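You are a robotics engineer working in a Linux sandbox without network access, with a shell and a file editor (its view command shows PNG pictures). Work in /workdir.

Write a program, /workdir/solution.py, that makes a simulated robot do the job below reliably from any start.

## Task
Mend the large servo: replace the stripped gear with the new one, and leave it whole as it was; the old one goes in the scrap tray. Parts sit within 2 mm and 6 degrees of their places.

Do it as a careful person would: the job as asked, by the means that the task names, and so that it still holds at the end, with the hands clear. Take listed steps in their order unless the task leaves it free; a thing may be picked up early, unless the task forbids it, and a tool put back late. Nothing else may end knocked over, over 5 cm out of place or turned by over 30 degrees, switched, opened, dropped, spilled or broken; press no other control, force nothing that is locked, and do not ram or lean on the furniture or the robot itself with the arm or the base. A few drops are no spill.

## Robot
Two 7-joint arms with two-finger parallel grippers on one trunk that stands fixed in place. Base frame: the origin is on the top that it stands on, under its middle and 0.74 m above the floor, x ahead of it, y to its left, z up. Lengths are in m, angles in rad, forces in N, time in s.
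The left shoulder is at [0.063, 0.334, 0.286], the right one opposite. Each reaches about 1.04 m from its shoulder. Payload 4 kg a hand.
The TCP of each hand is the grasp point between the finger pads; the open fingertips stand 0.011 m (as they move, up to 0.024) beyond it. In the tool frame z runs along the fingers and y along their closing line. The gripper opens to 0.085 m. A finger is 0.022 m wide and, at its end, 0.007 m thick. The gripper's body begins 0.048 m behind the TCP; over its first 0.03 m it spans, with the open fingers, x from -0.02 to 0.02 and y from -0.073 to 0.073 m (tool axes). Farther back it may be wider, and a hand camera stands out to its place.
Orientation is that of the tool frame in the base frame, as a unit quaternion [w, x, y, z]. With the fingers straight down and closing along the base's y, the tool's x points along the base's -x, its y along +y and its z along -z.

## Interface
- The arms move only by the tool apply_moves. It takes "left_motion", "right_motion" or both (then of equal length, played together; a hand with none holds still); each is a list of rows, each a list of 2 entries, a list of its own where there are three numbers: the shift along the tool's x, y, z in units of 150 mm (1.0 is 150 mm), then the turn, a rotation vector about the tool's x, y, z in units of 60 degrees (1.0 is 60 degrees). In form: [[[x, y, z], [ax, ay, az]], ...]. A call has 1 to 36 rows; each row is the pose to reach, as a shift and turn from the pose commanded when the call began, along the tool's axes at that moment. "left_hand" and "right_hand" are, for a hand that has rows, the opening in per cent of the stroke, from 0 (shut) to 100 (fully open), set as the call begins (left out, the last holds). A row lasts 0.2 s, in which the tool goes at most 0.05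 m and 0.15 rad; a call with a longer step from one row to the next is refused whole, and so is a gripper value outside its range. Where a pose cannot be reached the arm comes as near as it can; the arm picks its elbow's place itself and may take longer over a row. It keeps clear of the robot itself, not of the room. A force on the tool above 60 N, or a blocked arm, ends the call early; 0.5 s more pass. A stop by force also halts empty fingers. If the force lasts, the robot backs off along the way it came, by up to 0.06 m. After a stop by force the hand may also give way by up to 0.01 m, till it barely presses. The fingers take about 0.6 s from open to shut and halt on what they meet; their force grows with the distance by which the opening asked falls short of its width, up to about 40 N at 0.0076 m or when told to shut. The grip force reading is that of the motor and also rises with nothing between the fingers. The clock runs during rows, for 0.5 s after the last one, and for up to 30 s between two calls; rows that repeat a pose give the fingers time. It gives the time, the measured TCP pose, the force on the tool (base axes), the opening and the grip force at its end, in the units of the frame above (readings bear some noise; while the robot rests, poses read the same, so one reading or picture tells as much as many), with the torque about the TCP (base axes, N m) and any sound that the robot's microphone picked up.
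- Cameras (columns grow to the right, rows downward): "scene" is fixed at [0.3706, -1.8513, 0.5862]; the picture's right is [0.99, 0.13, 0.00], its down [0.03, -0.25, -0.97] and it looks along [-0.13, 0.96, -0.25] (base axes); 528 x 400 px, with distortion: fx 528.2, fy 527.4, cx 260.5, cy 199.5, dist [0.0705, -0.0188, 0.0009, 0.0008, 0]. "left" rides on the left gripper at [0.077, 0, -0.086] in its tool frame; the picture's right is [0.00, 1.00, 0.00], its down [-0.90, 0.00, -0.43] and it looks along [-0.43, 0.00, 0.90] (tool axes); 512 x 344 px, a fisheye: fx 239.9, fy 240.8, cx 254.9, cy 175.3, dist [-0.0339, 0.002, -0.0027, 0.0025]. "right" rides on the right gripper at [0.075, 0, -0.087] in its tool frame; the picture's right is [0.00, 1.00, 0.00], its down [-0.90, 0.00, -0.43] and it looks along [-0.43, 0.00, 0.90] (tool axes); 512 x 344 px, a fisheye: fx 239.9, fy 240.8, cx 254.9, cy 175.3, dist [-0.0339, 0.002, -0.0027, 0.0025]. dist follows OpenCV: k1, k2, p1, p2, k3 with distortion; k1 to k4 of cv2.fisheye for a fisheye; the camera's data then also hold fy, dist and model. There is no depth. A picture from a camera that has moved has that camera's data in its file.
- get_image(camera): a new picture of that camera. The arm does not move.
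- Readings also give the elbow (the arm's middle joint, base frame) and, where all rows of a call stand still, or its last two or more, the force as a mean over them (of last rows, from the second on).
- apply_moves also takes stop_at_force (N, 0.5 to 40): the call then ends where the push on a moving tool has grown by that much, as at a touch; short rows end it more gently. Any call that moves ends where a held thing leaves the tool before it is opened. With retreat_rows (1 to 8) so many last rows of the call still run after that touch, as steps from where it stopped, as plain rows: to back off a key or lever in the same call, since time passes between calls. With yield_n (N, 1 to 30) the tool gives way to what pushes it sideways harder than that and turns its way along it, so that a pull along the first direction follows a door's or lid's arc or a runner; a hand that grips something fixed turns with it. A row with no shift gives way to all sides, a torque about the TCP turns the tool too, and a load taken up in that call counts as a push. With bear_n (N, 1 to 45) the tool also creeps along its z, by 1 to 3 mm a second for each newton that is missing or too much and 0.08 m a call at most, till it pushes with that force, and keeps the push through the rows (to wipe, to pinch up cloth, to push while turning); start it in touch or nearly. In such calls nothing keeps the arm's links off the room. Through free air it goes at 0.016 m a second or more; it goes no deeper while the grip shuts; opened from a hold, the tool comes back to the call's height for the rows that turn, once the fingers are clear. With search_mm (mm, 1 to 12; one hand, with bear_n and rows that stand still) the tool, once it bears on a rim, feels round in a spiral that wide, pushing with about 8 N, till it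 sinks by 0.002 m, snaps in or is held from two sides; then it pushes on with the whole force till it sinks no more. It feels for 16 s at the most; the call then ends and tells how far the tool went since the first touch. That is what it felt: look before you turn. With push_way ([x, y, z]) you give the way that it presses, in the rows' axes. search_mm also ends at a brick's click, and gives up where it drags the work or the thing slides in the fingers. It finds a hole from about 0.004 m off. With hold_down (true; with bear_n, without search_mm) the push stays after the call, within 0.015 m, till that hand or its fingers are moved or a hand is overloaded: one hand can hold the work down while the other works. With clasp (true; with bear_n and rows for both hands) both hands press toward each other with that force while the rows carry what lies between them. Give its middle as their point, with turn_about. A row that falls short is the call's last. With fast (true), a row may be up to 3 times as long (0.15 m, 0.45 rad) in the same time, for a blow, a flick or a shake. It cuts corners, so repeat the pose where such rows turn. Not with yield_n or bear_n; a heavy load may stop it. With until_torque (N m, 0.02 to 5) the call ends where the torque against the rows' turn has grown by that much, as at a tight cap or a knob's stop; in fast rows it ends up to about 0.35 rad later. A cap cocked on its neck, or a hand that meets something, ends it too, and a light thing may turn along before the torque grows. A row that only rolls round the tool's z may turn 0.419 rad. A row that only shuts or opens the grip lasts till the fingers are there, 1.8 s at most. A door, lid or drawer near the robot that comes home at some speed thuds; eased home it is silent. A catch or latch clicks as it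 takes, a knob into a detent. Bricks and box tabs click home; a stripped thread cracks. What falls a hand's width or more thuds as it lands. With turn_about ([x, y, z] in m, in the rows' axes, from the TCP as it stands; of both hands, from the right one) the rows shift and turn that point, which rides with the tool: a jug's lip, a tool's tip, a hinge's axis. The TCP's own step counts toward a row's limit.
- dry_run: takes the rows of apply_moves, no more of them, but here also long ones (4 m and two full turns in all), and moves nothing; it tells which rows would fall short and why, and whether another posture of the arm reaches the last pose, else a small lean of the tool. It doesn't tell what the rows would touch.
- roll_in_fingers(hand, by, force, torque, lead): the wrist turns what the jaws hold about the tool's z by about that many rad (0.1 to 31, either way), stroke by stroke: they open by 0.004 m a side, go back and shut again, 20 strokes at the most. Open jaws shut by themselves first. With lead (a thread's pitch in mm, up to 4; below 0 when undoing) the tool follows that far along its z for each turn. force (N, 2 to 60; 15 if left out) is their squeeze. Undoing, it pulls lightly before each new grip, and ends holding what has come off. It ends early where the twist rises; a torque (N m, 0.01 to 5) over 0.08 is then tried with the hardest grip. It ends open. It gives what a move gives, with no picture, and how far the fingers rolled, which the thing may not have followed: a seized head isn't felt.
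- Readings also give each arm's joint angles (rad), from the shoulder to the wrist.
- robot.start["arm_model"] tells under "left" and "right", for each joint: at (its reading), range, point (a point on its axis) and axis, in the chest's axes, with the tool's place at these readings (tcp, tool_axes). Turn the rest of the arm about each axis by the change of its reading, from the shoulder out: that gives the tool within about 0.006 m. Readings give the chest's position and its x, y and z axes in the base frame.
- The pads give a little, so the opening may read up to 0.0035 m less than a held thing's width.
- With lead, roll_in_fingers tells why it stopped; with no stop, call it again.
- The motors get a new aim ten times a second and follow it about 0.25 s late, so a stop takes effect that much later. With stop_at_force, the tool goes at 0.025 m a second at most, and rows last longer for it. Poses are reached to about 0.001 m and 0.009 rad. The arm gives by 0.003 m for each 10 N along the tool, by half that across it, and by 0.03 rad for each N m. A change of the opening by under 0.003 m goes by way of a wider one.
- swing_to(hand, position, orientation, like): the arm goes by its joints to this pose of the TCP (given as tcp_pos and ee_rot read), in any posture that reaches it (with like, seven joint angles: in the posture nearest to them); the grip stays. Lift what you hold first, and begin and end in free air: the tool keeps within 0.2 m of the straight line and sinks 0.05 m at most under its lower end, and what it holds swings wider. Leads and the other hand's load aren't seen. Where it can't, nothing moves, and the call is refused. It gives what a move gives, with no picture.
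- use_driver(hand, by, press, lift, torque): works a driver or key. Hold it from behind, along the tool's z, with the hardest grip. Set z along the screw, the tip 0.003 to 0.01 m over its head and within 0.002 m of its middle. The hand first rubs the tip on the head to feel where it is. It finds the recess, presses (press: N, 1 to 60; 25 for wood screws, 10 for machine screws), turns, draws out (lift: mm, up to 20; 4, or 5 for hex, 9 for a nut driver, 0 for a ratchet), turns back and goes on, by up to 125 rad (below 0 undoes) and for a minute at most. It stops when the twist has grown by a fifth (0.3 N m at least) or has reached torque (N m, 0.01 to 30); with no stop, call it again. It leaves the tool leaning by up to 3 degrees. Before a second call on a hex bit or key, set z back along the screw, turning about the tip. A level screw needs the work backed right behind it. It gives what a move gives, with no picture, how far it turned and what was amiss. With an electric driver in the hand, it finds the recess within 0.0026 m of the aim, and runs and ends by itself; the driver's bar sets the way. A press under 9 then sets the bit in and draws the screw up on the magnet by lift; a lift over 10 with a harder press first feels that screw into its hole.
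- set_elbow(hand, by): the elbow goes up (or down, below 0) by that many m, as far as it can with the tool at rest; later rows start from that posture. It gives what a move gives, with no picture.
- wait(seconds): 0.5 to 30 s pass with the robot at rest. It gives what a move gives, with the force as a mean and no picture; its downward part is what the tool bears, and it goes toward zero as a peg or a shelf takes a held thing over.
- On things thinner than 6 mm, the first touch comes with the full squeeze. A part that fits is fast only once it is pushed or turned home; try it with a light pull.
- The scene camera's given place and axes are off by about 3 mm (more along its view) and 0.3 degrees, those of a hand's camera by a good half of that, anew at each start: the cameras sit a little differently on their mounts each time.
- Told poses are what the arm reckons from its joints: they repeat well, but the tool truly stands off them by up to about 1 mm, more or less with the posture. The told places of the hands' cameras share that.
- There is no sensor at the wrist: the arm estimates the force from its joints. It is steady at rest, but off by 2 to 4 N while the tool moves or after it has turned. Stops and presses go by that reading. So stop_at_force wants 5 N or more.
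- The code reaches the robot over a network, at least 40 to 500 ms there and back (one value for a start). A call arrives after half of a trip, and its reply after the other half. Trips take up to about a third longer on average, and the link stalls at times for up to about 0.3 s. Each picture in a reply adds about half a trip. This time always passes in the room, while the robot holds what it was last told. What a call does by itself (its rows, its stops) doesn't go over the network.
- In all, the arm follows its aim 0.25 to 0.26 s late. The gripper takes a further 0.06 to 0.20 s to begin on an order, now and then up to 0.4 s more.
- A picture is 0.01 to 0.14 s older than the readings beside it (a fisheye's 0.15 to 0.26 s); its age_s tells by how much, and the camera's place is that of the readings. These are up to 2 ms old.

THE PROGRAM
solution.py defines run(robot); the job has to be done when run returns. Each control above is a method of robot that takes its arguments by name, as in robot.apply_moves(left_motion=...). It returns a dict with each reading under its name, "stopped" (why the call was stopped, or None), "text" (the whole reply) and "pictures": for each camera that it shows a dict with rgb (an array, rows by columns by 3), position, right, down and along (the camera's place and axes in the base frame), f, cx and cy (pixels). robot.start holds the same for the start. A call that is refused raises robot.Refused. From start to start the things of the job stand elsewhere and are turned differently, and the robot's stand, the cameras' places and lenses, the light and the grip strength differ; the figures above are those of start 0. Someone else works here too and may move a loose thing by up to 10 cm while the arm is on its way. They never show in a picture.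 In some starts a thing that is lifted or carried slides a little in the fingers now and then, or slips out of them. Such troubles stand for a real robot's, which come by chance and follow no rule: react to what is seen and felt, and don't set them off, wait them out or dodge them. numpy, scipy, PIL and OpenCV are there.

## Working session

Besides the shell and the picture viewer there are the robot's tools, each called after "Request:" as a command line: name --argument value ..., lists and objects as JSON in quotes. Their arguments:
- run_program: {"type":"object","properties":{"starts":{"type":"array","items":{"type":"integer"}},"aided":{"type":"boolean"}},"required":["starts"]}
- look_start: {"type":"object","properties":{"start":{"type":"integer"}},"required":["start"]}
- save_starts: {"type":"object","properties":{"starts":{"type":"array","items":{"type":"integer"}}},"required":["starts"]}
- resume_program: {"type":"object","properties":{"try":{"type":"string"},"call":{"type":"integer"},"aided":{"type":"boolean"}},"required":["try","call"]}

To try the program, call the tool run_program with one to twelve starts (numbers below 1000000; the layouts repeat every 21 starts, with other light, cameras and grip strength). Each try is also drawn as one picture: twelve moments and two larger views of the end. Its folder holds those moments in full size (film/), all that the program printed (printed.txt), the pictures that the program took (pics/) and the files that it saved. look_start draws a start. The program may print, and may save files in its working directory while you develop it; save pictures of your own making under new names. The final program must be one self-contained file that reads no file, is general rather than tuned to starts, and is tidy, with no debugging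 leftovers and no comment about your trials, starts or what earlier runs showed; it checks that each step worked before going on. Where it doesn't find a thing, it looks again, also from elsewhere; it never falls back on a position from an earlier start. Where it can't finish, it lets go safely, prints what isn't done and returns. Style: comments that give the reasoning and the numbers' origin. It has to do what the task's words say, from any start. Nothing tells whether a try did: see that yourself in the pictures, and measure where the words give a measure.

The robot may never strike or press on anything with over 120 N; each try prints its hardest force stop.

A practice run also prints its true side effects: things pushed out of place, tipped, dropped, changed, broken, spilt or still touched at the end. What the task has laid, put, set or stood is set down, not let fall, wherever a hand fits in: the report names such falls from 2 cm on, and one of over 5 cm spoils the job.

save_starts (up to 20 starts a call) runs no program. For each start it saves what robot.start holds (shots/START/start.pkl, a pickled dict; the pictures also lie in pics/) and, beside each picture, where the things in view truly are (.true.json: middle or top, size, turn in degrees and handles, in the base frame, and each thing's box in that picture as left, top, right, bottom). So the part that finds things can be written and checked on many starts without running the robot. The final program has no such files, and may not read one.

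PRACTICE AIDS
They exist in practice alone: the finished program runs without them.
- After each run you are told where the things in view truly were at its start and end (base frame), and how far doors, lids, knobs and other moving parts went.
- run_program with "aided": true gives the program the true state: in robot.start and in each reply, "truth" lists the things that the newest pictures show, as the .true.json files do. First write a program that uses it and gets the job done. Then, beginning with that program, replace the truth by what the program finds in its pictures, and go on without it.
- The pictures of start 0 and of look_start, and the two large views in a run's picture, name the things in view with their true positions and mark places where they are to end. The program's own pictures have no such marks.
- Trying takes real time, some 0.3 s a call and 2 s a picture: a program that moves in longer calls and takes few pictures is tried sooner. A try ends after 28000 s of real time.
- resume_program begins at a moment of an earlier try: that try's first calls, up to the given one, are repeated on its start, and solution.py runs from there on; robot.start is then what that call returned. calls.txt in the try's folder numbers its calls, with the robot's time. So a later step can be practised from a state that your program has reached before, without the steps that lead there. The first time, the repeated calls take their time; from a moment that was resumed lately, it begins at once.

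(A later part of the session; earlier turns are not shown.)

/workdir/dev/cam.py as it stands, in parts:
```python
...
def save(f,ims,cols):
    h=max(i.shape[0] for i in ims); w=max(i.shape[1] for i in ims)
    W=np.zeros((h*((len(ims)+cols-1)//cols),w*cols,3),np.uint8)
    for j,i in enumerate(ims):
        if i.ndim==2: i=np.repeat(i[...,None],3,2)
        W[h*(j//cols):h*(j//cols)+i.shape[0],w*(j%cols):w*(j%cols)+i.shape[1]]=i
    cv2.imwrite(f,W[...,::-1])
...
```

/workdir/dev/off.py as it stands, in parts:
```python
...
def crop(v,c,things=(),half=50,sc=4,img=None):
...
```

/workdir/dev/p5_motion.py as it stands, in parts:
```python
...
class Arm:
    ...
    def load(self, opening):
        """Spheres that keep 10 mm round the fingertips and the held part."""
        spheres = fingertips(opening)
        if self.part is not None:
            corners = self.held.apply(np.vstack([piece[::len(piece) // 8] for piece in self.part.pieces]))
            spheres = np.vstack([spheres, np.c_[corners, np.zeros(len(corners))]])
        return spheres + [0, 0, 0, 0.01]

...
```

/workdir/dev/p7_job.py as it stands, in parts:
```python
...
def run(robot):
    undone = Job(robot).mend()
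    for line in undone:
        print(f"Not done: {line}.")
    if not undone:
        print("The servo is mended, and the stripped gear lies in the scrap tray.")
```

Request:
run_program --starts '[6342,6344,6349,6353,6354,6360,6343,6345,6346,6347,6348,6350]'

```text
start 6342: the program ran to its end; ended at 478 s after 258 calls; force stops 0; side effects: none; picture: runs/041_start6342/film.png
truly, at the start (base frame, m): gear cover middle [0.123, -0.23, 0.062], turned 90.0 degrees; drive wheel middle [0.123, -0.214, 0.086], turned 90.0 degrees; scrap top [0.262, -0.112, 0.004], turned 114.0 degrees; puzzle piece middle [0.223, -0.621, 0.009], turned 3.0 degrees; puzzle piece middle [0.223, -0.718, 0.009], turned 179.0 degrees; scrap tray middle [0.262, -0.112, 0.012], turned 114.0 degrees; gear holder middle [0.214, -0.41, 0.011], turned 84.0 degrees; puzzle piece middle [0.223, -0.815, 0.009], turned 87.0 degrees
truly, at the end (base frame, m): gear cover middle [0.123, -0.23, 0.062], turned 90.0 degrees; drive wheel middle [0.123, -0.214, 0.086], turned 91.0 degrees; stripped gear middle [0.262, -0.112, 0.012], turned 42.0 degrees; scrap top [0.262, -0.112, 0.004], turned 114.0 degrees; puzzle piece middle [0.223, -0.718, 0.009], turned 179.0 degrees; puzzle piece middle [0.083, -0.718, 0.009], turned -1.0 degrees; puzzle piece middle [0.223, -0.621, 0.009], turned 3.0 degrees; small dish middle [0.073, -0.62, 0.011], turned 90.0 degrees; puzzle piece middle [0.223, -0.815, 0.009], turned 87.0 degrees; puzzle piece middle [0.083, -0.815, 0.009], turned 92.0 degrees; gear holder middle [0.214, -0.41, 0.011], turned 84.0 degrees
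Trying again: the output gear is no longer where it was.
The servo is mended, and the stripped gear lies in the scrap tray.

start 6344: the program ran to its end; ended at 376 s after 190 calls; force stops 0; side effects: none; picture: runs/041_start6344/film.png
truly, at the start (base frame, m): new gear middle [0.266, 0.554, 0.008], turned -84.0 degrees; gear cover middle [0.173, 0.52, 0.062], turned 90.0 degrees; drive wheel middle [0.173, 0.536, 0.086], turned 90.0 degrees; scrap top [0.093, 0.598, 0.004], turned 62.0 degrees; puzzle piece middle [0.273, 0.032, 0.009], turned 179.0 degrees; puzzle piece middle [0.273, -0.065, 0.009], turned 87.0 degrees; puzzle piece middle [0.273, 0.129, 0.009], turned 3.0 degrees; trackball ball middle [0.099, 0.749, 0.025], turned 16.0 degrees; scrap tray middle [0.093, 0.598, 0.012], turned 62.0 degrees; small dish middle [0.099, 0.749, 0.011], turned 113.0 degrees; puzzle piece middle [0.133, 0.032, 0.009], turned -1.0 degrees; puzzle piece middle [0.133, -0.065, 0.009], turned 92.0 degrees; small dish middle [0.123, 0.13, 0.011], turned 90.0 degrees; leaflet middle [-0.119, 0.442, 0.133], turned 84.0 degrees
truly, at the end (base frame, m): gear cover middle [0.173, 0.52, 0.062], turned 90.0 degrees; drive wheel middle [0.173, 0.535, 0.086], turned 89.0 degrees; stripped gear middle [0.092, 0.597, 0.012], turned 60.0 degrees; scrap top [0.093, 0.598, 0.004], turned 62.0 degrees; trackball ball middle [0.099, 0.749, 0.025], turned 16.0 degrees; small dish middle [0.099, 0.749, 0.011], turned 113.0 degrees; scrap tray middle [0.093, 0.598, 0.012], turned 62.0 degrees; leaflet middle [-0.119, 0.442, 0.133], turned 84.0 degrees; puzzle piece middle [0.273, -0.065, 0.009], turned 87.0 degrees
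The servo is mended, and the stripped gear lies in the scrap tray.

start 6349: the program ran to its end; ended at 354 s after 183 calls; force stops 0; side effects: none; picture: runs/041_start6349/film.png
truly, at the start (base frame, m): new gear middle [0.064, 0.237, 0.008], turned 51.0 degrees; gear cover middle [0.177, 0.03, 0.062], turned -90.0 degrees; drive wheel middle [0.177, 0.014, 0.086], turned -90.0 degrees; scrap top [0.133, -0.146, 0.004], turned -58.0 degrees; leaflet middle [0.366, 0.134, 0.133], turned -91.0 degrees; trackball ball middle [0.295, -0.176, 0.025], turned 154.0 degrees; small dish middle [0.227, 0.42, 0.011], turned -90.0 degrees; small dish middle [0.295, -0.176, 0.011], turned -109.0 degrees; gear holder middle [0.2, 0.225, 0.011], turned -100.0 degrees; puzzle piece middle [0.217, 0.518, 0.009], turned 179.0 degrees; scrap tray middle [0.133, -0.146, 0.012], turned -58.0 degrees; puzzle piece middle [0.217, 0.615, 0.009], turned -88.0 degrees; puzzle piece middle [0.077, 0.421, 0.009], turned -177.0 degrees
truly, at the end (base frame, m): gear cover middle [0.177, 0.03, 0.062], turned -90.0 degrees; drive wheel middle [0.177, 0.014, 0.086], turned -91.0 degrees; stripped gear middle [0.134, -0.145, 0.012], turned -120.0 degrees; scrap top [0.133, -0.146, 0.004], turned -58.0 degrees; position card middle [0.466, -0.435, 0.124], turned -90.0 degrees; puzzle piece middle [0.217, 0.615, 0.009], turned -88.0 degrees; puzzle piece middle [0.077, 0.615, 0.009], turned -93.0 degrees; puzzle piece middle [0.217, 0.518, 0.009], turned 179.0 degrees; puzzle piece middle [0.077, 0.518, 0.009], turned -1.0 degrees; puzzle piece middle [0.077, 0.421, 0.009], turned -177.0 degrees; small dish middle [0.227, 0.42, 0.011], turned -90.0 degrees
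The servo is mended, and the stripped gear lies in the scrap tray.

start 6353: the program ran to its end; ended at 361 s after 212 calls; force stops 0; side effects: none; picture: runs/041_start6353/film.png
truly, at the start (base frame, m): new gear middle [0.124, 0.007, 0.011], turned 0.0 degrees; gear cover middle [0.177, 0.03, 0.062], turned -90.0 degrees; drive wheel middle [0.177, 0.014, 0.086], turned -90.0 degrees; scrap top [0.274, 0.076, 0.004], turned -76.0 degrees; leaflet middle [0.449, 0.009, 0.133], turned -89.0 degrees; trackball ball middle [0.24, -0.15, 0.025], turned -177.0 degrees; small dish middle [0.24, -0.15, 0.011], turned -80.0 degrees; scrap tray middle [0.274, 0.076, 0.012], turned -76.0 degrees; small dish middle [0.227, 0.42, 0.011], turned -90.0 degrees; position card middle [0.466, -0.435, 0.124], turned -90.0 degrees
truly, at the end (base frame, m): gear cover middle [0.177, 0.03, 0.062], turned -90.0 degrees; drive wheel middle [0.177, 0.014, 0.086], turned -89.0 degrees; stripped gear middle [0.275, 0.077, 0.012], turned -90.0 degrees; scrap top [0.274, 0.076, 0.004], turned -76.0 degrees; position card middle [0.466, -0.435, 0.124], turned -90.0 degrees; puzzle piece middle [0.217, 0.615, 0.009], turned -88.0 degrees; puzzle piece middle [0.077, 0.615, 0.009], turned -93.0 degrees; puzzle piece middle [0.217, 0.518, 0.009], turned 179.0 degrees; puzzle piece middle [0.077, 0.518, 0.009], turned -1.0 degrees; puzzle piece middle [0.077, 0.421, 0.009], turned -177.0 degrees; small dish middle [0.227, 0.42, 0.011], turned -90.0 degrees
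The servo is mended, and the stripped gear lies in the scrap tray.

start 6354: the program ran to its end; ended at 340 s after 214 calls; force stops 0; side effects: none; picture: runs/041_start6354/film.png
truly, at the start (base frame, m): new gear middle [0.056, 0.134, 0.014], turned 162.0 degrees; gear cover middle [0.127, 0.08, 0.062], turned -90.0 degrees; drive wheel middle [0.127, 0.064, 0.086], turned -90.0 degrees; scrap top [0.144, -0.131, 0.004], turned -71.0 degrees; leaflet middle [0.366, 0.165, 0.133], turned -82.0 degrees; small dish middle [0.177, 0.47, 0.011], turned -90.0 degrees; trackball ball middle [0.261, -0.119, 0.025], turned 173.0 degrees; small dish middle [0.261, -0.119, 0.011], turned -91.0 degrees; puzzle piece middle [0.167, 0.568, 0.009], turned 179.0 degrees; scrap tray middle [0.144, -0.131, 0.012], turned -71.0 degrees; puzzle piece middle [0.167, 0.665, 0.009], turned -88.0 degrees
truly, at the end (base frame, m): gear cover middle [0.127, 0.08, 0.062], turned -90.0 degrees; drive wheel middle [0.127, 0.064, 0.086], turned -90.0 degrees; stripped gear middle [0.144, -0.13, 0.012], turned -119.0 degrees; scrap top [0.144, -0.131, 0.004], turned -71.0 degrees; position card middle [0.416, -0.385, 0.124], turned -90.0 degrees; puzzle piece middle [0.167, 0.665, 0.009], turned -88.0 degrees; puzzle piece middle [0.167, 0.568, 0.009], turned 179.0 degrees; puzzle piece middle [0.027, 0.665, 0.009], turned -93.0 degrees; puzzle piece middle [0.027, 0.568, 0.009], turned -1.0 degrees; small dish middle [0.177, 0.47, 0.011], turned -90.0 degrees; puzzle piece middle [0.027, 0.471, 0.009], turned -177.0 degrees
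The servo is mended, and the stripped gear lies in the scrap tray.

start 6360: the program ran to its end; ended at 431 s after 219 calls; force stops 0; side effects: none; picture: runs/041_start6360/film.png
truly, at the start (base frame, m): new gear middle [0.223, 0.136, 0.02], turned 96.0 degrees; gear cover middle [0.177, 0.03, 0.062], turned -90.0 degrees; drive wheel middle [0.177, 0.014, 0.086], turned -90.0 degrees; scrap top [0.077, -0.162, 0.004], turned -83.0 degrees; leaflet middle [0.49, 0.097, 0.133], turned -88.0 degrees; position card middle [0.466, -0.435, 0.124], turned -90.0 degrees; gear holder middle [0.221, 0.185, 0.011], turned -57.0 degrees; trackball ball middle [0.205, -0.116, 0.025], turned 163.0 degrees; small dish middle [0.205, -0.116, 0.011], turned -100.0 degrees; small dish middle [0.227, 0.42, 0.011], turned -90.0 degrees
truly, at the end (base frame, m): new gear middle [0.177, 0.033, 0.06], turned 109.0 degrees; gear cover middle [0.177, 0.03, 0.062], turned -90.0 degrees; drive wheel middle [0.177, 0.015, 0.086], turned -90.0 degrees; stripped gear middle [0.074, -0.141, 0.012], turned -120.0 degrees; scrap top [0.077, -0.162, 0.004], turned -83.0 degrees; position card middle [0.466, -0.435, 0.124], turned -90.0 degrees; puzzle piece middle [0.217, 0.615, 0.009], turned -88.0 degrees; puzzle piece middle [0.077, 0.615, 0.009], turned -93.0 degrees; puzzle piece middle [0.217, 0.518, 0.009], turned 179.0 degrees; puzzle piece middle [0.077, 0.518, 0.009], turned -1.0 degrees; puzzle piece middle [0.077, 0.421, 0.009], turned -177.0 degrees; small dish middle [0.227, 0.42, 0.011], turned -90.0 degrees
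Trying again: the output gear is no longer where it was.
The servo is mended, and the stripped gear lies in the scrap tray.

start 6343: the program ran to its end; ended at 351 s after 183 calls; force stops 0; side effects: none; picture: runs/041_start6343/film.png
truly, at the start (base frame, m): new gear middle [0.161, 0.321, 0.008], turned 45.0 degrees; gear cover middle [0.177, 0.03, 0.062], turned -90.0 degrees; drive wheel middle [0.177, 0.014, 0.086], turned -90.0 degrees; scrap top [0.275, -0.013, 0.004], turned 92.0 degrees; leaflet middle [0.504, 0.001, 0.133], turned -94.0 degrees; scrap tray middle [0.275, -0.013, 0.012], turned 92.0 degrees; trackball ball middle [0.238, -0.247, 0.025], turned 179.0 degrees; small dish middle [0.238, -0.247, 0.011], turned -84.0 degrees; small dish middle [0.227, 0.42, 0.011], turned -90.0 degrees; puzzle piece middle [0.217, 0.518, 0.009], turned 179.0 degrees; position card middle [0.466, -0.435, 0.124], turned -90.0 degrees; puzzle piece middle [0.217, 0.615, 0.009], turned -88.0 degrees
truly, at the end (base frame, m): new gear middle [0.177, 0.033, 0.06], turned -32.0 degrees; gear cover middle [0.177, 0.03, 0.062], turned -90.0 degrees; drive wheel middle [0.177, 0.015, 0.086], turned -91.0 degrees; stripped gear middle [0.274, -0.013, 0.012], turned -120.0 degrees; scrap top [0.275, -0.013, 0.004], turned 92.0 degrees; position card middle [0.466, -0.435, 0.124], turned -90.0 degrees; puzzle piece middle [0.217, 0.615, 0.009], turned -88.0 degrees; puzzle piece middle [0.077, 0.615, 0.009], turned -93.0 degrees; puzzle piece middle [0.217, 0.518, 0.009], turned 179.0 degrees; puzzle piece middle [0.077, 0.518, 0.009], turned -1.0 degrees; puzzle piece middle [0.077, 0.421, 0.009], turned -177.0 degrees; small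 dish middle [0.227, 0.42, 0.011], turned -90.0 degrees; trackball ball middle [0.238, -0.247, 0.025], turned 179.0 degrees; small dish middle [0.238, -0.247, 0.011], turned -84.0 degrees
The servo is mended, and the stripped gear lies in the scrap tray.

start 6345: the program ran to its end; ended at 307 s after 192 calls; force stops 0; side effects: none; picture: runs/041_start6345/film.png
truly, at the start (base frame, m): new gear middle [0.119, 0.22, 0.02], turned -101.0 degrees; gear cover middle [0.177, 0.03, 0.062], turned -90.0 degrees; drive wheel middle [0.177, 0.014, 0.086], turned -90.0 degrees; scrap top [0.067, -0.151, 0.004], turned -92.0 degrees; trackball ball middle [0.246, -0.151, 0.025], turned 167.0 degrees; leaflet middle [0.461, 0.106, 0.133], turned -91.0 degrees; small dish middle [0.246, -0.151, 0.011], turned -96.0 degrees; small dish middle [0.227, 0.42, 0.011], turned -90.0 degrees; position card middle [0.466, -0.435, 0.124], turned -90.0 degrees
truly, at the end (base frame, m): new gear middle [0.177, 0.033, 0.06], turned -10.0 degrees; gear cover middle [0.177, 0.03, 0.062], turned -91.0 degrees; drive wheel middle [0.177, 0.014, 0.086], turned -90.0 degrees; stripped gear middle [0.078, -0.15, 0.012], turned -119.0 degrees; scrap top [0.067, -0.151, 0.004], turned -92.0 degrees; position card middle [0.466, -0.435, 0.124], turned -90.0 degrees; puzzle piece middle [0.217, 0.615, 0.009], turned -88.0 degrees; puzzle piece middle [0.077, 0.615, 0.009], turned -93.0 degrees; puzzle piece middle [0.217, 0.518, 0.009], turned 179.0 degrees; puzzle piece middle [0.077, 0.518, 0.009], turned -1.0 degrees; puzzle piece middle [0.077, 0.421, 0.009], turned -177.0 degrees; small dish middle [0.227, 0.42, 0.011], turned -90.0 degrees
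The servo is mended, and the stripped gear lies in the scrap tray.

start 6346: the program ran to its end; ended at 293 s after 178 calls; force stops 0; side effects: none; picture: runs/041_start6346/film.png
truly, at the start (base frame, m): new gear middle [0.258, -0.01, 0.008], turned 113.0 degrees; gear cover middle [0.177, 0.03, 0.062], turned -90.0 degrees; drive wheel middle [0.177, 0.014, 0.086], turned -90.0 degrees; scrap top [0.198, -0.187, 0.004], turned -79.0 degrees; leaflet middle [0.499, 0.025, 0.133], turned -90.0 degrees; position card middle [0.466, -0.435, 0.124], turned -90.0 degrees; trackball ball middle [0.327, -0.087, 0.025], turned 179.0 degrees; small dish middle [0.327, -0.087, 0.011], turned -84.0 degrees; scrap tray middle [0.198, -0.187, 0.012], turned -79.0 degrees; small dish middle [0.227, 0.42, 0.011], turned -90.0 degrees
truly, at the end (base frame, m): new gear middle [0.177, 0.033, 0.06], turned 127.0 degrees; gear cover middle [0.177, 0.03, 0.062], turned -90.0 degrees; drive wheel middle [0.177, 0.014, 0.086], turned -90.0 degrees; scrap top [0.198, -0.187, 0.004], turned -79.0 degrees; position card middle [0.466, -0.435, 0.124], turned -90.0 degrees; puzzle piece middle [0.217, 0.615, 0.009], turned -88.0 degrees; puzzle piece middle [0.077, 0.615, 0.009], turned -93.0 degrees; puzzle piece middle [0.217, 0.518, 0.009], turned 179.0 degrees; puzzle piece middle [0.077, 0.518, 0.009], turned -1.0 degrees; puzzle piece middle [0.077, 0.421, 0.009], turned -177.0 degrees; small dish middle [0.227, 0.42, 0.011], turned -90.0 degrees
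The servo is mended, and the stripped gear lies in the scrap tray.

start 6347: the program ran to its end; ended at 394 s after 239 calls; force stops 0; side effects: none; picture: runs/041_start6347/film.png
truly, at the start (base frame, m): new gear middle [0.217, 0.014, 0.008], turned 166.0 degrees; gear cover middle [0.127, 0.03, 0.062], turned -90.0 degrees; drive wheel middle [0.127, 0.014, 0.086], turned -90.0 degrees; scrap top [0.099, -0.204, 0.004], turned -54.0 degrees; position card middle [0.416, -0.436, 0.124], turned -90.0 degrees; leaflet middle [0.429, 0.07, 0.133], turned -95.0 degrees; trackball ball middle [0.26, -0.085, 0.025], turned -173.0 degrees; small dish middle [0.26, -0.085, 0.011], turned -76.0 degrees
truly, at the end (base frame, m): new gear middle [0.127, 0.033, 0.06], turned 137.0 degrees; gear cover middle [0.127, 0.03, 0.062], turned -91.0 degrees; drive wheel middle [0.127, 0.015, 0.086], turned -73.0 degrees; stripped gear middle [0.099, -0.205, 0.012], turned 15.0 degrees; scrap top [0.099, -0.204, 0.004], turned -54.0 degrees; position card middle [0.416, -0.436, 0.124], turned -90.0 degrees; puzzle piece middle [0.167, 0.615, 0.009], turned -88.0 degrees; puzzle piece middle [0.027, 0.615, 0.009], turned -93.0 degrees; puzzle piece middle [0.167, 0.518, 0.009], turned 179.0 degrees; puzzle piece middle [0.027, 0.518, 0.009], turned -1.0 degrees; small dish middle [0.177, 0.42, 0.011], turned -90.0 degrees; puzzle piece middle [0.027, 0.421, 0.009], turned -177.0 degrees
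Trying again: the output gear slipped out of the fingers.
Trying again: the drive wheel is no longer where it was.
The servo is mended, and the stripped gear lies in the scrap tray.

start 6348: the program ran to its end; ended at 447 s after 228 calls; force stops 0; side effects: none; picture: runs/041_start6348/film.png
truly, at the start (base frame, m): gear cover middle [0.123, -0.23, 0.062], turned 90.0 degrees; drive wheel middle [0.123, -0.214, 0.086], turned 90.0 degrees; scrap top [0.135, -0.009, 0.004], turned 65.0 degrees; puzzle piece middle [0.223, -0.621, 0.009], turned 3.0 degrees; gear holder middle [0.248, -0.42, 0.011], turned 130.0 degrees; puzzle piece middle [0.223, -0.718, 0.009], turned 179.0 degrees
truly, at the end (base frame, m): gear cover middle [0.123, -0.23, 0.062], turned 90.0 degrees; drive wheel middle [0.123, -0.214, 0.086], turned 91.0 degrees; stripped gear middle [0.135, -0.009, 0.012], turned 29.0 degrees; scrap top [0.135, -0.009, 0.004], turned 65.0 degrees; puzzle piece middle [0.223, -0.718, 0.009], turned 179.0 degrees; puzzle piece middle [0.083, -0.718, 0.009], turned -1.0 degrees; puzzle piece middle [0.223, -0.621, 0.009], turned 3.0 degrees; small dish middle [0.073, -0.62, 0.011], turned 90.0 degrees; puzzle piece middle [0.223, -0.815, 0.009], turned 87.0 degrees; puzzle piece middle [0.083, -0.815, 0.009], turned 92.0 degrees; gear holder middle [0.248, -0.42, 0.011], turned 130.0 degrees
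Trying again: the output gear doesn't go home.
The servo is mended, and the stripped gear lies in the scrap tray.

start 6350: the program ran to its end; ended at 309 s after 185 calls; force stops 0; side effects: none; picture: runs/041_start6350/film.png
truly, at the start (base frame, m): new gear middle [0.204, 0.071, 0.008], turned -47.0 degrees; gear cover middle [0.127, 0.03, 0.062], turned -90.0 degrees; drive wheel middle [0.127, 0.014, 0.086], turned -90.0 degrees; scrap top [0.11, -0.124, 0.004], turned -65.0 degrees; leaflet middle [0.446, 0.055, 0.133], turned -92.0 degrees; position card middle [0.416, -0.435, 0.124], turned -90.0 degrees; trackball ball middle [0.28, -0.053, 0.025], turned 150.0 degrees; small dish middle [0.28, -0.053, 0.011], turned -113.0 degrees
truly, at the end (base frame, m): new gear middle [0.127, 0.033, 0.06], turned -139.0 degrees; gear cover middle [0.127, 0.03, 0.062], turned -90.0 degrees; drive wheel middle [0.127, 0.014, 0.086], turned -90.0 degrees; stripped gear middle [0.111, -0.125, 0.012], turned -91.0 degrees; scrap top [0.11, -0.124, 0.004], turned -65.0 degrees; position card middle [0.416, -0.435, 0.124], turned -90.0 degrees; puzzle piece middle [0.167, 0.615, 0.009], turned -88.0 degrees; puzzle piece middle [0.027, 0.615, 0.009], turned -93.0 degrees; puzzle piece middle [0.167, 0.518, 0.009], turned 179.0 degrees; puzzle piece middle [0.027, 0.518, 0.009], turned -1.0 degrees; small dish middle [0.177, 0.42, 0.011], turned -90.0 degrees; puzzle piece middle [0.027, 0.421, 0.009], turned -177.0 degrees
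The servo is mended, and the stripped gear lies in the scrap tray.
```

```bash
cd /workdir; ls runs/041_start6346 runs/041_start6346/film
```

```text
runs/041_start6346:
calls.txt
film
film.png
pics
printed.txt
solution.py

runs/041_start6346/film:
00_0s.png
01_20s.png
02_41s.png
03_67s.png
04_86s.png
05_102s.png
06_123s.png
07_147s.png
08_174s.png
09_217s.png
10_256s.png
11_293s.png
```

View /workdir/runs/041_start6346/film.png

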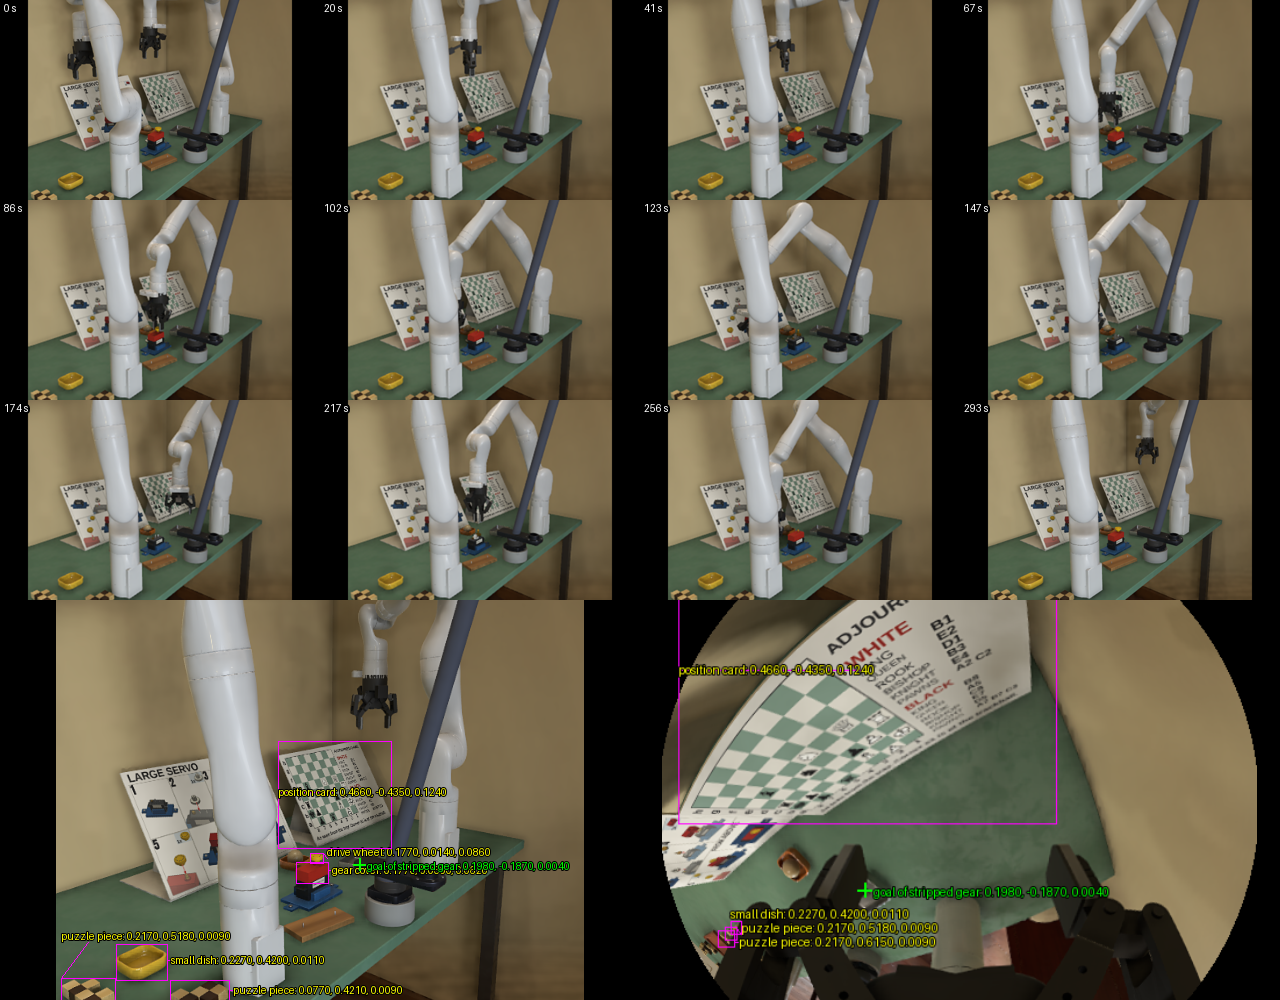

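```bash
cd /workdir && cp solution.py keep/v9.py && rm -rf keep/v9_src && mkdir keep/v9_src && cp dev/p[1-7]_*.py keep/v9_src/; cat dev/train.py; cat dev/pm.py; cat dev/pl.py; ls runs/041_start6346/pics | tail -12
```

```text
"""train.py out.png run... : the open servo in the picture taken before the cover is picked up again"""
import sys,glob,json,numpy as np
from PIL import Image, ImageDraw
SERVO={}
def proj(c,p):
    v=np.array([c['right'],c['down'],c['along']])@(np.array(p)-c['position']); a=np.hypot(*v[:2]); t=np.arctan2(a,v[2])
    s=t*np.polyval(np.r_[c['dist'][::-1],1],t*t)/a
    return c['cx']+c['f']*v[0]*s, c['cy']+c['fy']*v[1]*s, np.linalg.norm(v)
def servo(n):
    for f in glob.glob(f'shots/{n%21}/**/*.true.json',recursive=True):
        d=json.load(open(f)); d=d if isinstance(d,list) else d.get('things',d.get('truth'))
        for t in d:
            if t['name']=='gear cover': return t.get('centre') or t.get('middle')
runs=sys.argv[2:]; W=Image.new('RGB',(7*210,((len(runs)+6)//7)*420))
for i,r in enumerate(runs):
    n=int(r.split('start')[1]); p=servo(n); fs=sorted(glob.glob(r+'/pics/*.png'))
    far=[f for f in fs]
    # the last three are the final check; before them the wheel, the cover, the output gear
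    for j,f in enumerate((fs[-6],fs[-5])):
        c=json.load(open(f[:-3]+'json')); u,v,d=proj(c,p); h=240*.05/d
        im=Image.open(f).crop((int(u-h),int(v-h),int(u+h),int(v+h))).resize((210,210),Image.LANCZOS)
        ImageDraw.Draw(im).text((3,3),f'{n} {f[-13:-4]}',fill='yellow'); W.paste(im,((i%7)*210,(i//7)*420+j*210))
W.save(sys.argv[1])
"""pm.py run out x y z half n... : crops round a point"""
import sys,glob,json,numpy as np
from PIL import Image, ImageDraw
def proj(c,p):
    v=np.array([c['right'],c['down'],c['along']])@(np.array(p)-c['position']); a=np.hypot(*v[:2]); t=np.arctan2(a,v[2])
    s=t*np.polyval(np.r_[c['dist'][::-1],1],t*t)/a
    return c['cx']+c['f']*v[0]*s, c['cy']+c['fy']*v[1]*s, np.linalg.norm(v)
r=glob.glob(f'runs/{sys.argv[1]}')[0]; p=[float(x) for x in sys.argv[3:6]]; half=float(sys.argv[6]); ns=sys.argv[7:]
w,h=(300,300) if half else (384,258); W=Image.new('RGB',(min(4,len(ns))*w,((len(ns)+3)//4)*h))
for i,n in enumerate(ns):
    f=glob.glob(f'{r}/pics/{int(n):03d}_*.png')[0]; im=Image.open(f)
    if half:
        u,v,d=proj(json.load(open(f[:-3]+'json')),p); k=240*half/d; im=im.crop((int(u-k),int(v-k),int(u+k),int(v+k)))
    im=im.resize((w,h),Image.LANCZOS); ImageDraw.Draw(im).text((3,3),n,fill='yellow'); W.paste(im,((i%4)*w,(i//4)*h))
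W.save(sys.argv[2])
"""pl.py run [from] : list pictures with time and approx TCP"""
import json,glob,sys,numpy as np
r=glob.glob(f'runs/{sys.argv[1]}')[0]; a=int(sys.argv[2]) if len(sys.argv)>2 else 1; z=int(sys.argv[3]) if len(sys.argv)>3 else 9999
G=[l.split() for l in open(r+'/calls.txt') if 'get_image' in l]
fs=[f for f in sorted(glob.glob(r+'/pics/*.json')) if 'true' not in f and '/000_' not in f]
for f,g in zip(fs,G):
    n=f.split('/')[-1]
    if not a<=int(n[:3])<=z: continue
    c=json.load(open(f)); al,dn=np.array(c['along']),np.array(c['down']); X=-.43*al-.9*dn; Z=.9*al-.43*dn
    p=c['position']-.076*X+.087*Z
    print(f"{n[:5]} {float(g[1]):.0f}s ({p[0]*1e3:.0f},{p[1]*1e3:.0f},{p[2]*1e3:.0f}) y{np.degrees(np.arctan2(X[1],X[0])):.0f} l{np.degrees(np.arccos(min(1,-Z[2]/np.linalg.norm(Z)))):.0f}",end='; ')
print()
149_right.json
149_right.png
164_right.json
164_right.png
183_right.json
183_right.png
203_right.json
203_right.png
206_right.json
206_right.png
210_right.json
210_right.png
```

```bash
cd /workdir && cat > dev/final.py <<'E'
"""final.py out.png run... : per run three crops: gear train before the cover goes on, closed servo, tray"""
import sys,glob,json,numpy as np
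from PIL import Image, ImageDraw
def proj(c,p):
    v=np.array([c['right'],c['down'],c['along']])@(np.array(p)-c['position']); a=np.hypot(*v[:2]); t=np.arctan2(a,v[2])
    s=t*np.polyval(np.r_[c['dist'][::-1],1],t*t)/a
    return c['cx']+c['f']*v[0]*s, c['cy']+c['fy']*v[1]*s, np.linalg.norm(v)
def servo(n):
    for f in glob.glob(f'shots/{n%21}/**/*.true.json',recursive=True):
        d=json.load(open(f)); d=d if isinstance(d,list) else d.get('things',d.get('truth'))
        for t in d:
            if t['name']=='gear cover': return t.get('centre') or t.get('middle')
runs=sys.argv[2:]; S=180; W=Image.new('RGB',(6*S,((len(runs)+5)//6)*3*S))
for i,r in enumerate(runs):
    n=int(r.split('start')[1]); p=servo(n); fs=sorted(glob.glob(r+'/pics/*.png'))
    for j,f in enumerate((fs[-5],fs[-3],fs[-1])):
        c=json.load(open(f[:-3]+'json')); q,half=p,.05
        if j==2:
            al,dn=np.array(c['along']),np.array(c['down']); X=-.43*al-.9*dn; Z=.9*al-.43*dn
            q=c['position']-.076*X+.087*Z; q=q+Z*(0.012-q[2])/Z[2]; half=.065
        u,v,d=proj(c,q); h=240*half/d
        im=Image.open(f).crop((int(u-h),int(v-h),int(u+h),int(v+h))).resize((S,S),Image.LANCZOS)
        ImageDraw.Draw(im).text((3,3),f'{n}',fill='yellow'); W.paste(im,((i%6)*S,(i//6)*3*S+j*S))
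W.save(sys.argv[1])
E
python3 dev/final.py /tmp/f41.png runs/041_*
```

```text
(no output)
```

View /tmp/f41.png

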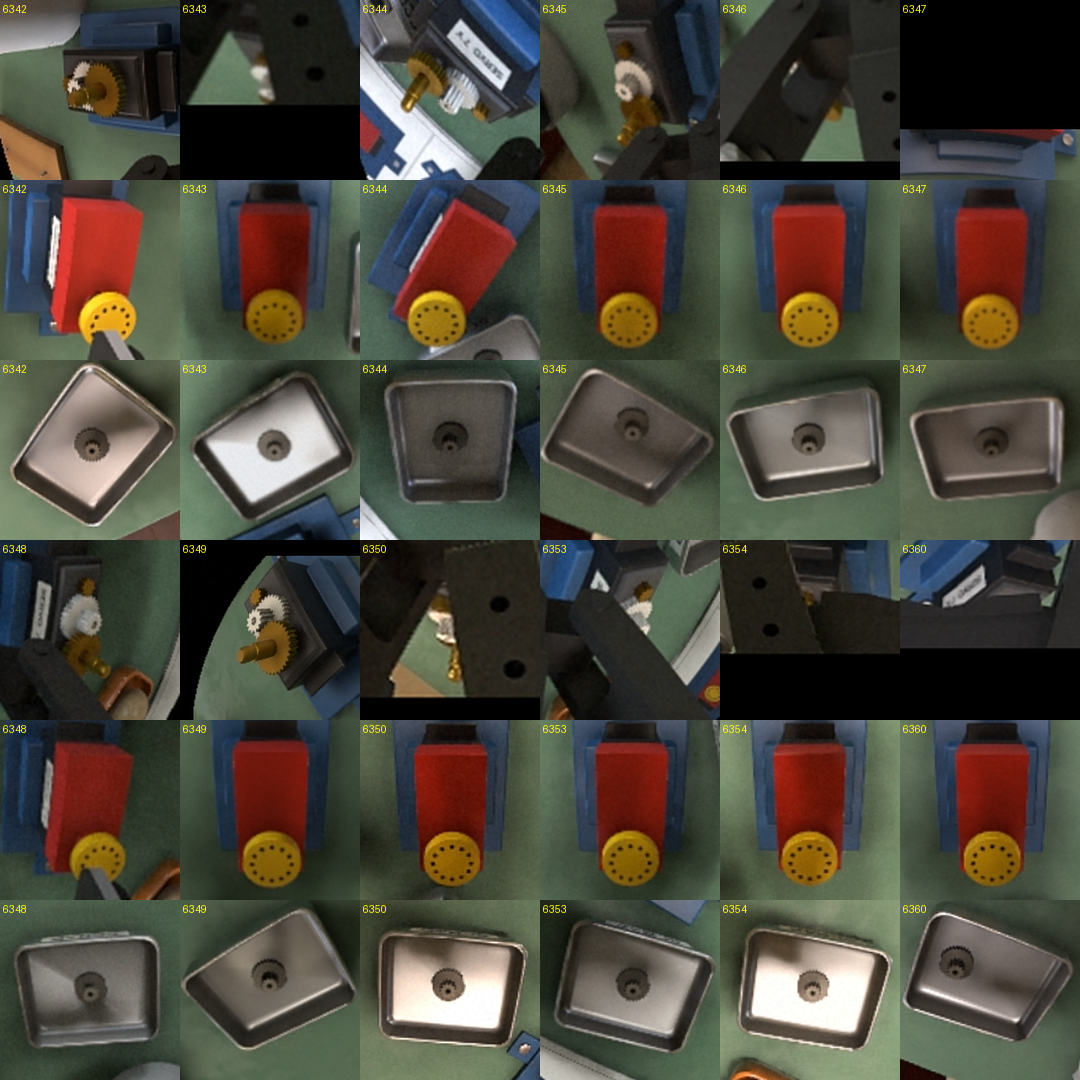

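```bash
cd /workdir && cat dev/x_yaw.py; for r in runs/016_*; do echo $r; cat $r/printed.txt | tail -12 | cut -c1-200; done; grep -l "drive wheel" runs/0{2[1-9],3,4}*/printed.txt | head -40
```

```text
def _test(robot):
    f=Job.seats
    Job.seats=lambda s,p: f(s,p)*Pose(0*UP,turn_z(np.radians(45))) if p is s.wheel else f(s,p)
    _run(robot)
runs/016_start131
Trying again: the left arm finds no way out.
Trying again: the left arm finds no way out.
Trying again: the left arm finds no way out.
Trying again: the left arm finds no way out.
Trying again: the left arm finds no way out.
Trying again: the left arm finds no way out.
Trying again: the left arm finds no way out.
Not done: fitting the new gear (the left arm finds no way out).
Not done: fitting the output gear.
Not done: fitting the gear cover.
Not done: fitting the drive wheel.
Not done: taking the hands away (the left arm finds no way out).
runs/016_start133
Trying again: the drive wheel is no longer where it was.
The servo is mended, and the stripped gear lies in the scrap tray.
runs/016_start134
The servo is mended, and the stripped gear lies in the scrap tray.
runs/016_start135
The servo is mended, and the stripped gear lies in the scrap tray.
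runs/022_start1013/printed.txt
runs/025_start2112/printed.txt
runs/036_start6314/printed.txt
runs/036_start6316/printed.txt
runs/036_start6321/printed.txt
runs/036_start6324/printed.txt
runs/040_start6993/printed.txt
runs/040_start6994/printed.txt
runs/040_start6995/printed.txt
runs/040_start6996/printed.txt
runs/040_start6999/printed.txt
runs/040_start7001/printed.txt
runs/040_start7004/printed.txt
runs/040_start7005/printed.txt
runs/040_start7008/printed.txt
runs/040_start7009/printed.txt
runs/040_start7011/printed.txt
runs/040_start7013/printed.txt
runs/041_start6347/printed.txt
```

```bash
cd /workdir && cat > dev/ring.py <<'E'
import sys,glob,json,numpy as np,cv2
from PIL import Image
def proj(c,p):
    v=(np.array(p)-c['position'])@np.array([c['right'],c['down'],c['along']]).T; a=np.hypot(v[...,0],v[...,1]); t=np.arctan2(a,v[...,2])
    s=t*np.polyval(np.r_[c['dist'][::-1],1],t*t)/a
    return np.stack([c['cx']+c['f']*v[...,0]*s, c['cy']+c['fy']*v[...,1]*s],-1)
def wheel(n):
    for f in glob.glob(f'shots/{n%21}/**/*.true.json',recursive=True):
        d=json.load(open(f)); d=d if isinstance(d,list) else d.get('things',d.get('truth'))
        for t in d:
            if t['name']=='drive wheel': return np.array(t.get('centre') or t.get('middle')),t
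out=[]
for r in sorted(glob.glob('runs/041_*')):
    n=int(r.split('start')[1]); p,t=wheel(n); f=sorted(glob.glob(r+'/pics/*.png'))[-3]
    c=json.load(open(f[:-3]+'json')); im=np.array(Image.open(f).convert('RGB')).astype(np.float32)
    g=np.arange(-100,101)*2e-4; P=np.dstack(np.meshgrid(p[0]+g,p[1]+g,0.0935))
    top=cv2.remap(im,proj(c,P).astype(np.float32),None,cv2.INTER_CUBIC); out.append(top)
    a=np.arange(120)*2*np.pi/120; best=[]
    for rad in np.arange(.007,.012,.0005):
      for dx in np.arange(-15,16)*2e-4:
        for dy in np.arange(-15,16)*2e-4:
            px=np.c_[(dx+rad*np.cos(a))/2e-4+100,(dy+rad*np.sin(a))/2e-4+100].astype(np.float32)[None]
            v=cv2.remap(top.mean(2),px,None,cv2.INTER_LINEAR)[0]; F=np.fft.rfft(v)/v.sum(); k=8+np.argmax(abs(F[8:16]))
            best.append((abs(F[k]),k,rad,dx,dy,np.degrees(-np.angle(-F[k]))/k))
    print(n,np.round(max(best),4))
print(t)
Image.fromarray(np.clip(np.vstack([np.hstack(out[:6]),np.hstack(out[6:])]),0,255).astype(np.uint8)).save('/tmp/ring.png')
E
python3 dev/ring.py
```

```text
6342 [ 2.248e-01  1.200e+01  1.000e-02 -2.200e-03 -1.400e-03  4.584e-01]
6343 [ 1.737e-01  1.200e+01  9.500e-03  1.400e-03  3.000e-03 -4.103e-01]
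6344 [ 2.385e-01  1.200e+01  9.500e-03 -1.200e-03  4.000e-04 -1.104e+00]
6345 [ 1.793e-01  1.200e+01  9.500e-03 -1.200e-03  6.000e-04  2.415e-01]
6346 [ 2.221e-01  1.200e+01  9.500e-03 -8.000e-04  1.000e-03 -3.296e-01]
6347 [ 1.38300e-01  1.20000e+01  9.50000e-03 -6.00000e-04  4.00000e-04
 -1.28998e+01]
6348 [ 1.3520e-01  1.2000e+01  9.5000e-03  3.0000e-03 -1.6000e-03  1.3319e+00]
6349 [ 2.601e-01  1.200e+01  1.000e-02  4.000e-04  1.600e-03 -2.872e-01]
6350 [3.443e-01 1.200e+01 9.500e-03 6.000e-04 1.600e-03 3.132e-01]
6353 [ 2.792e-01  1.200e+01  9.500e-03 -4.000e-04  2.200e-03  6.530e-01]
6354 [ 2.884e-01  1.200e+01  9.500e-03 -1.000e-03  2.200e-03  2.447e-01]
6360 [ 3.173e-01  1.200e+01  9.500e-03  6.000e-04  2.200e-03 -7.700e-02]
{'name': 'drive wheel', 'centre': [0.177, 0.014, 0.086], 'size': [0.028, 0.028, 0.015], 'yaw': -90.0, 'tilt': 0, 'foot_top_z': [0.078, 0.093], 'box': [256, 231, 264, 237]}
```

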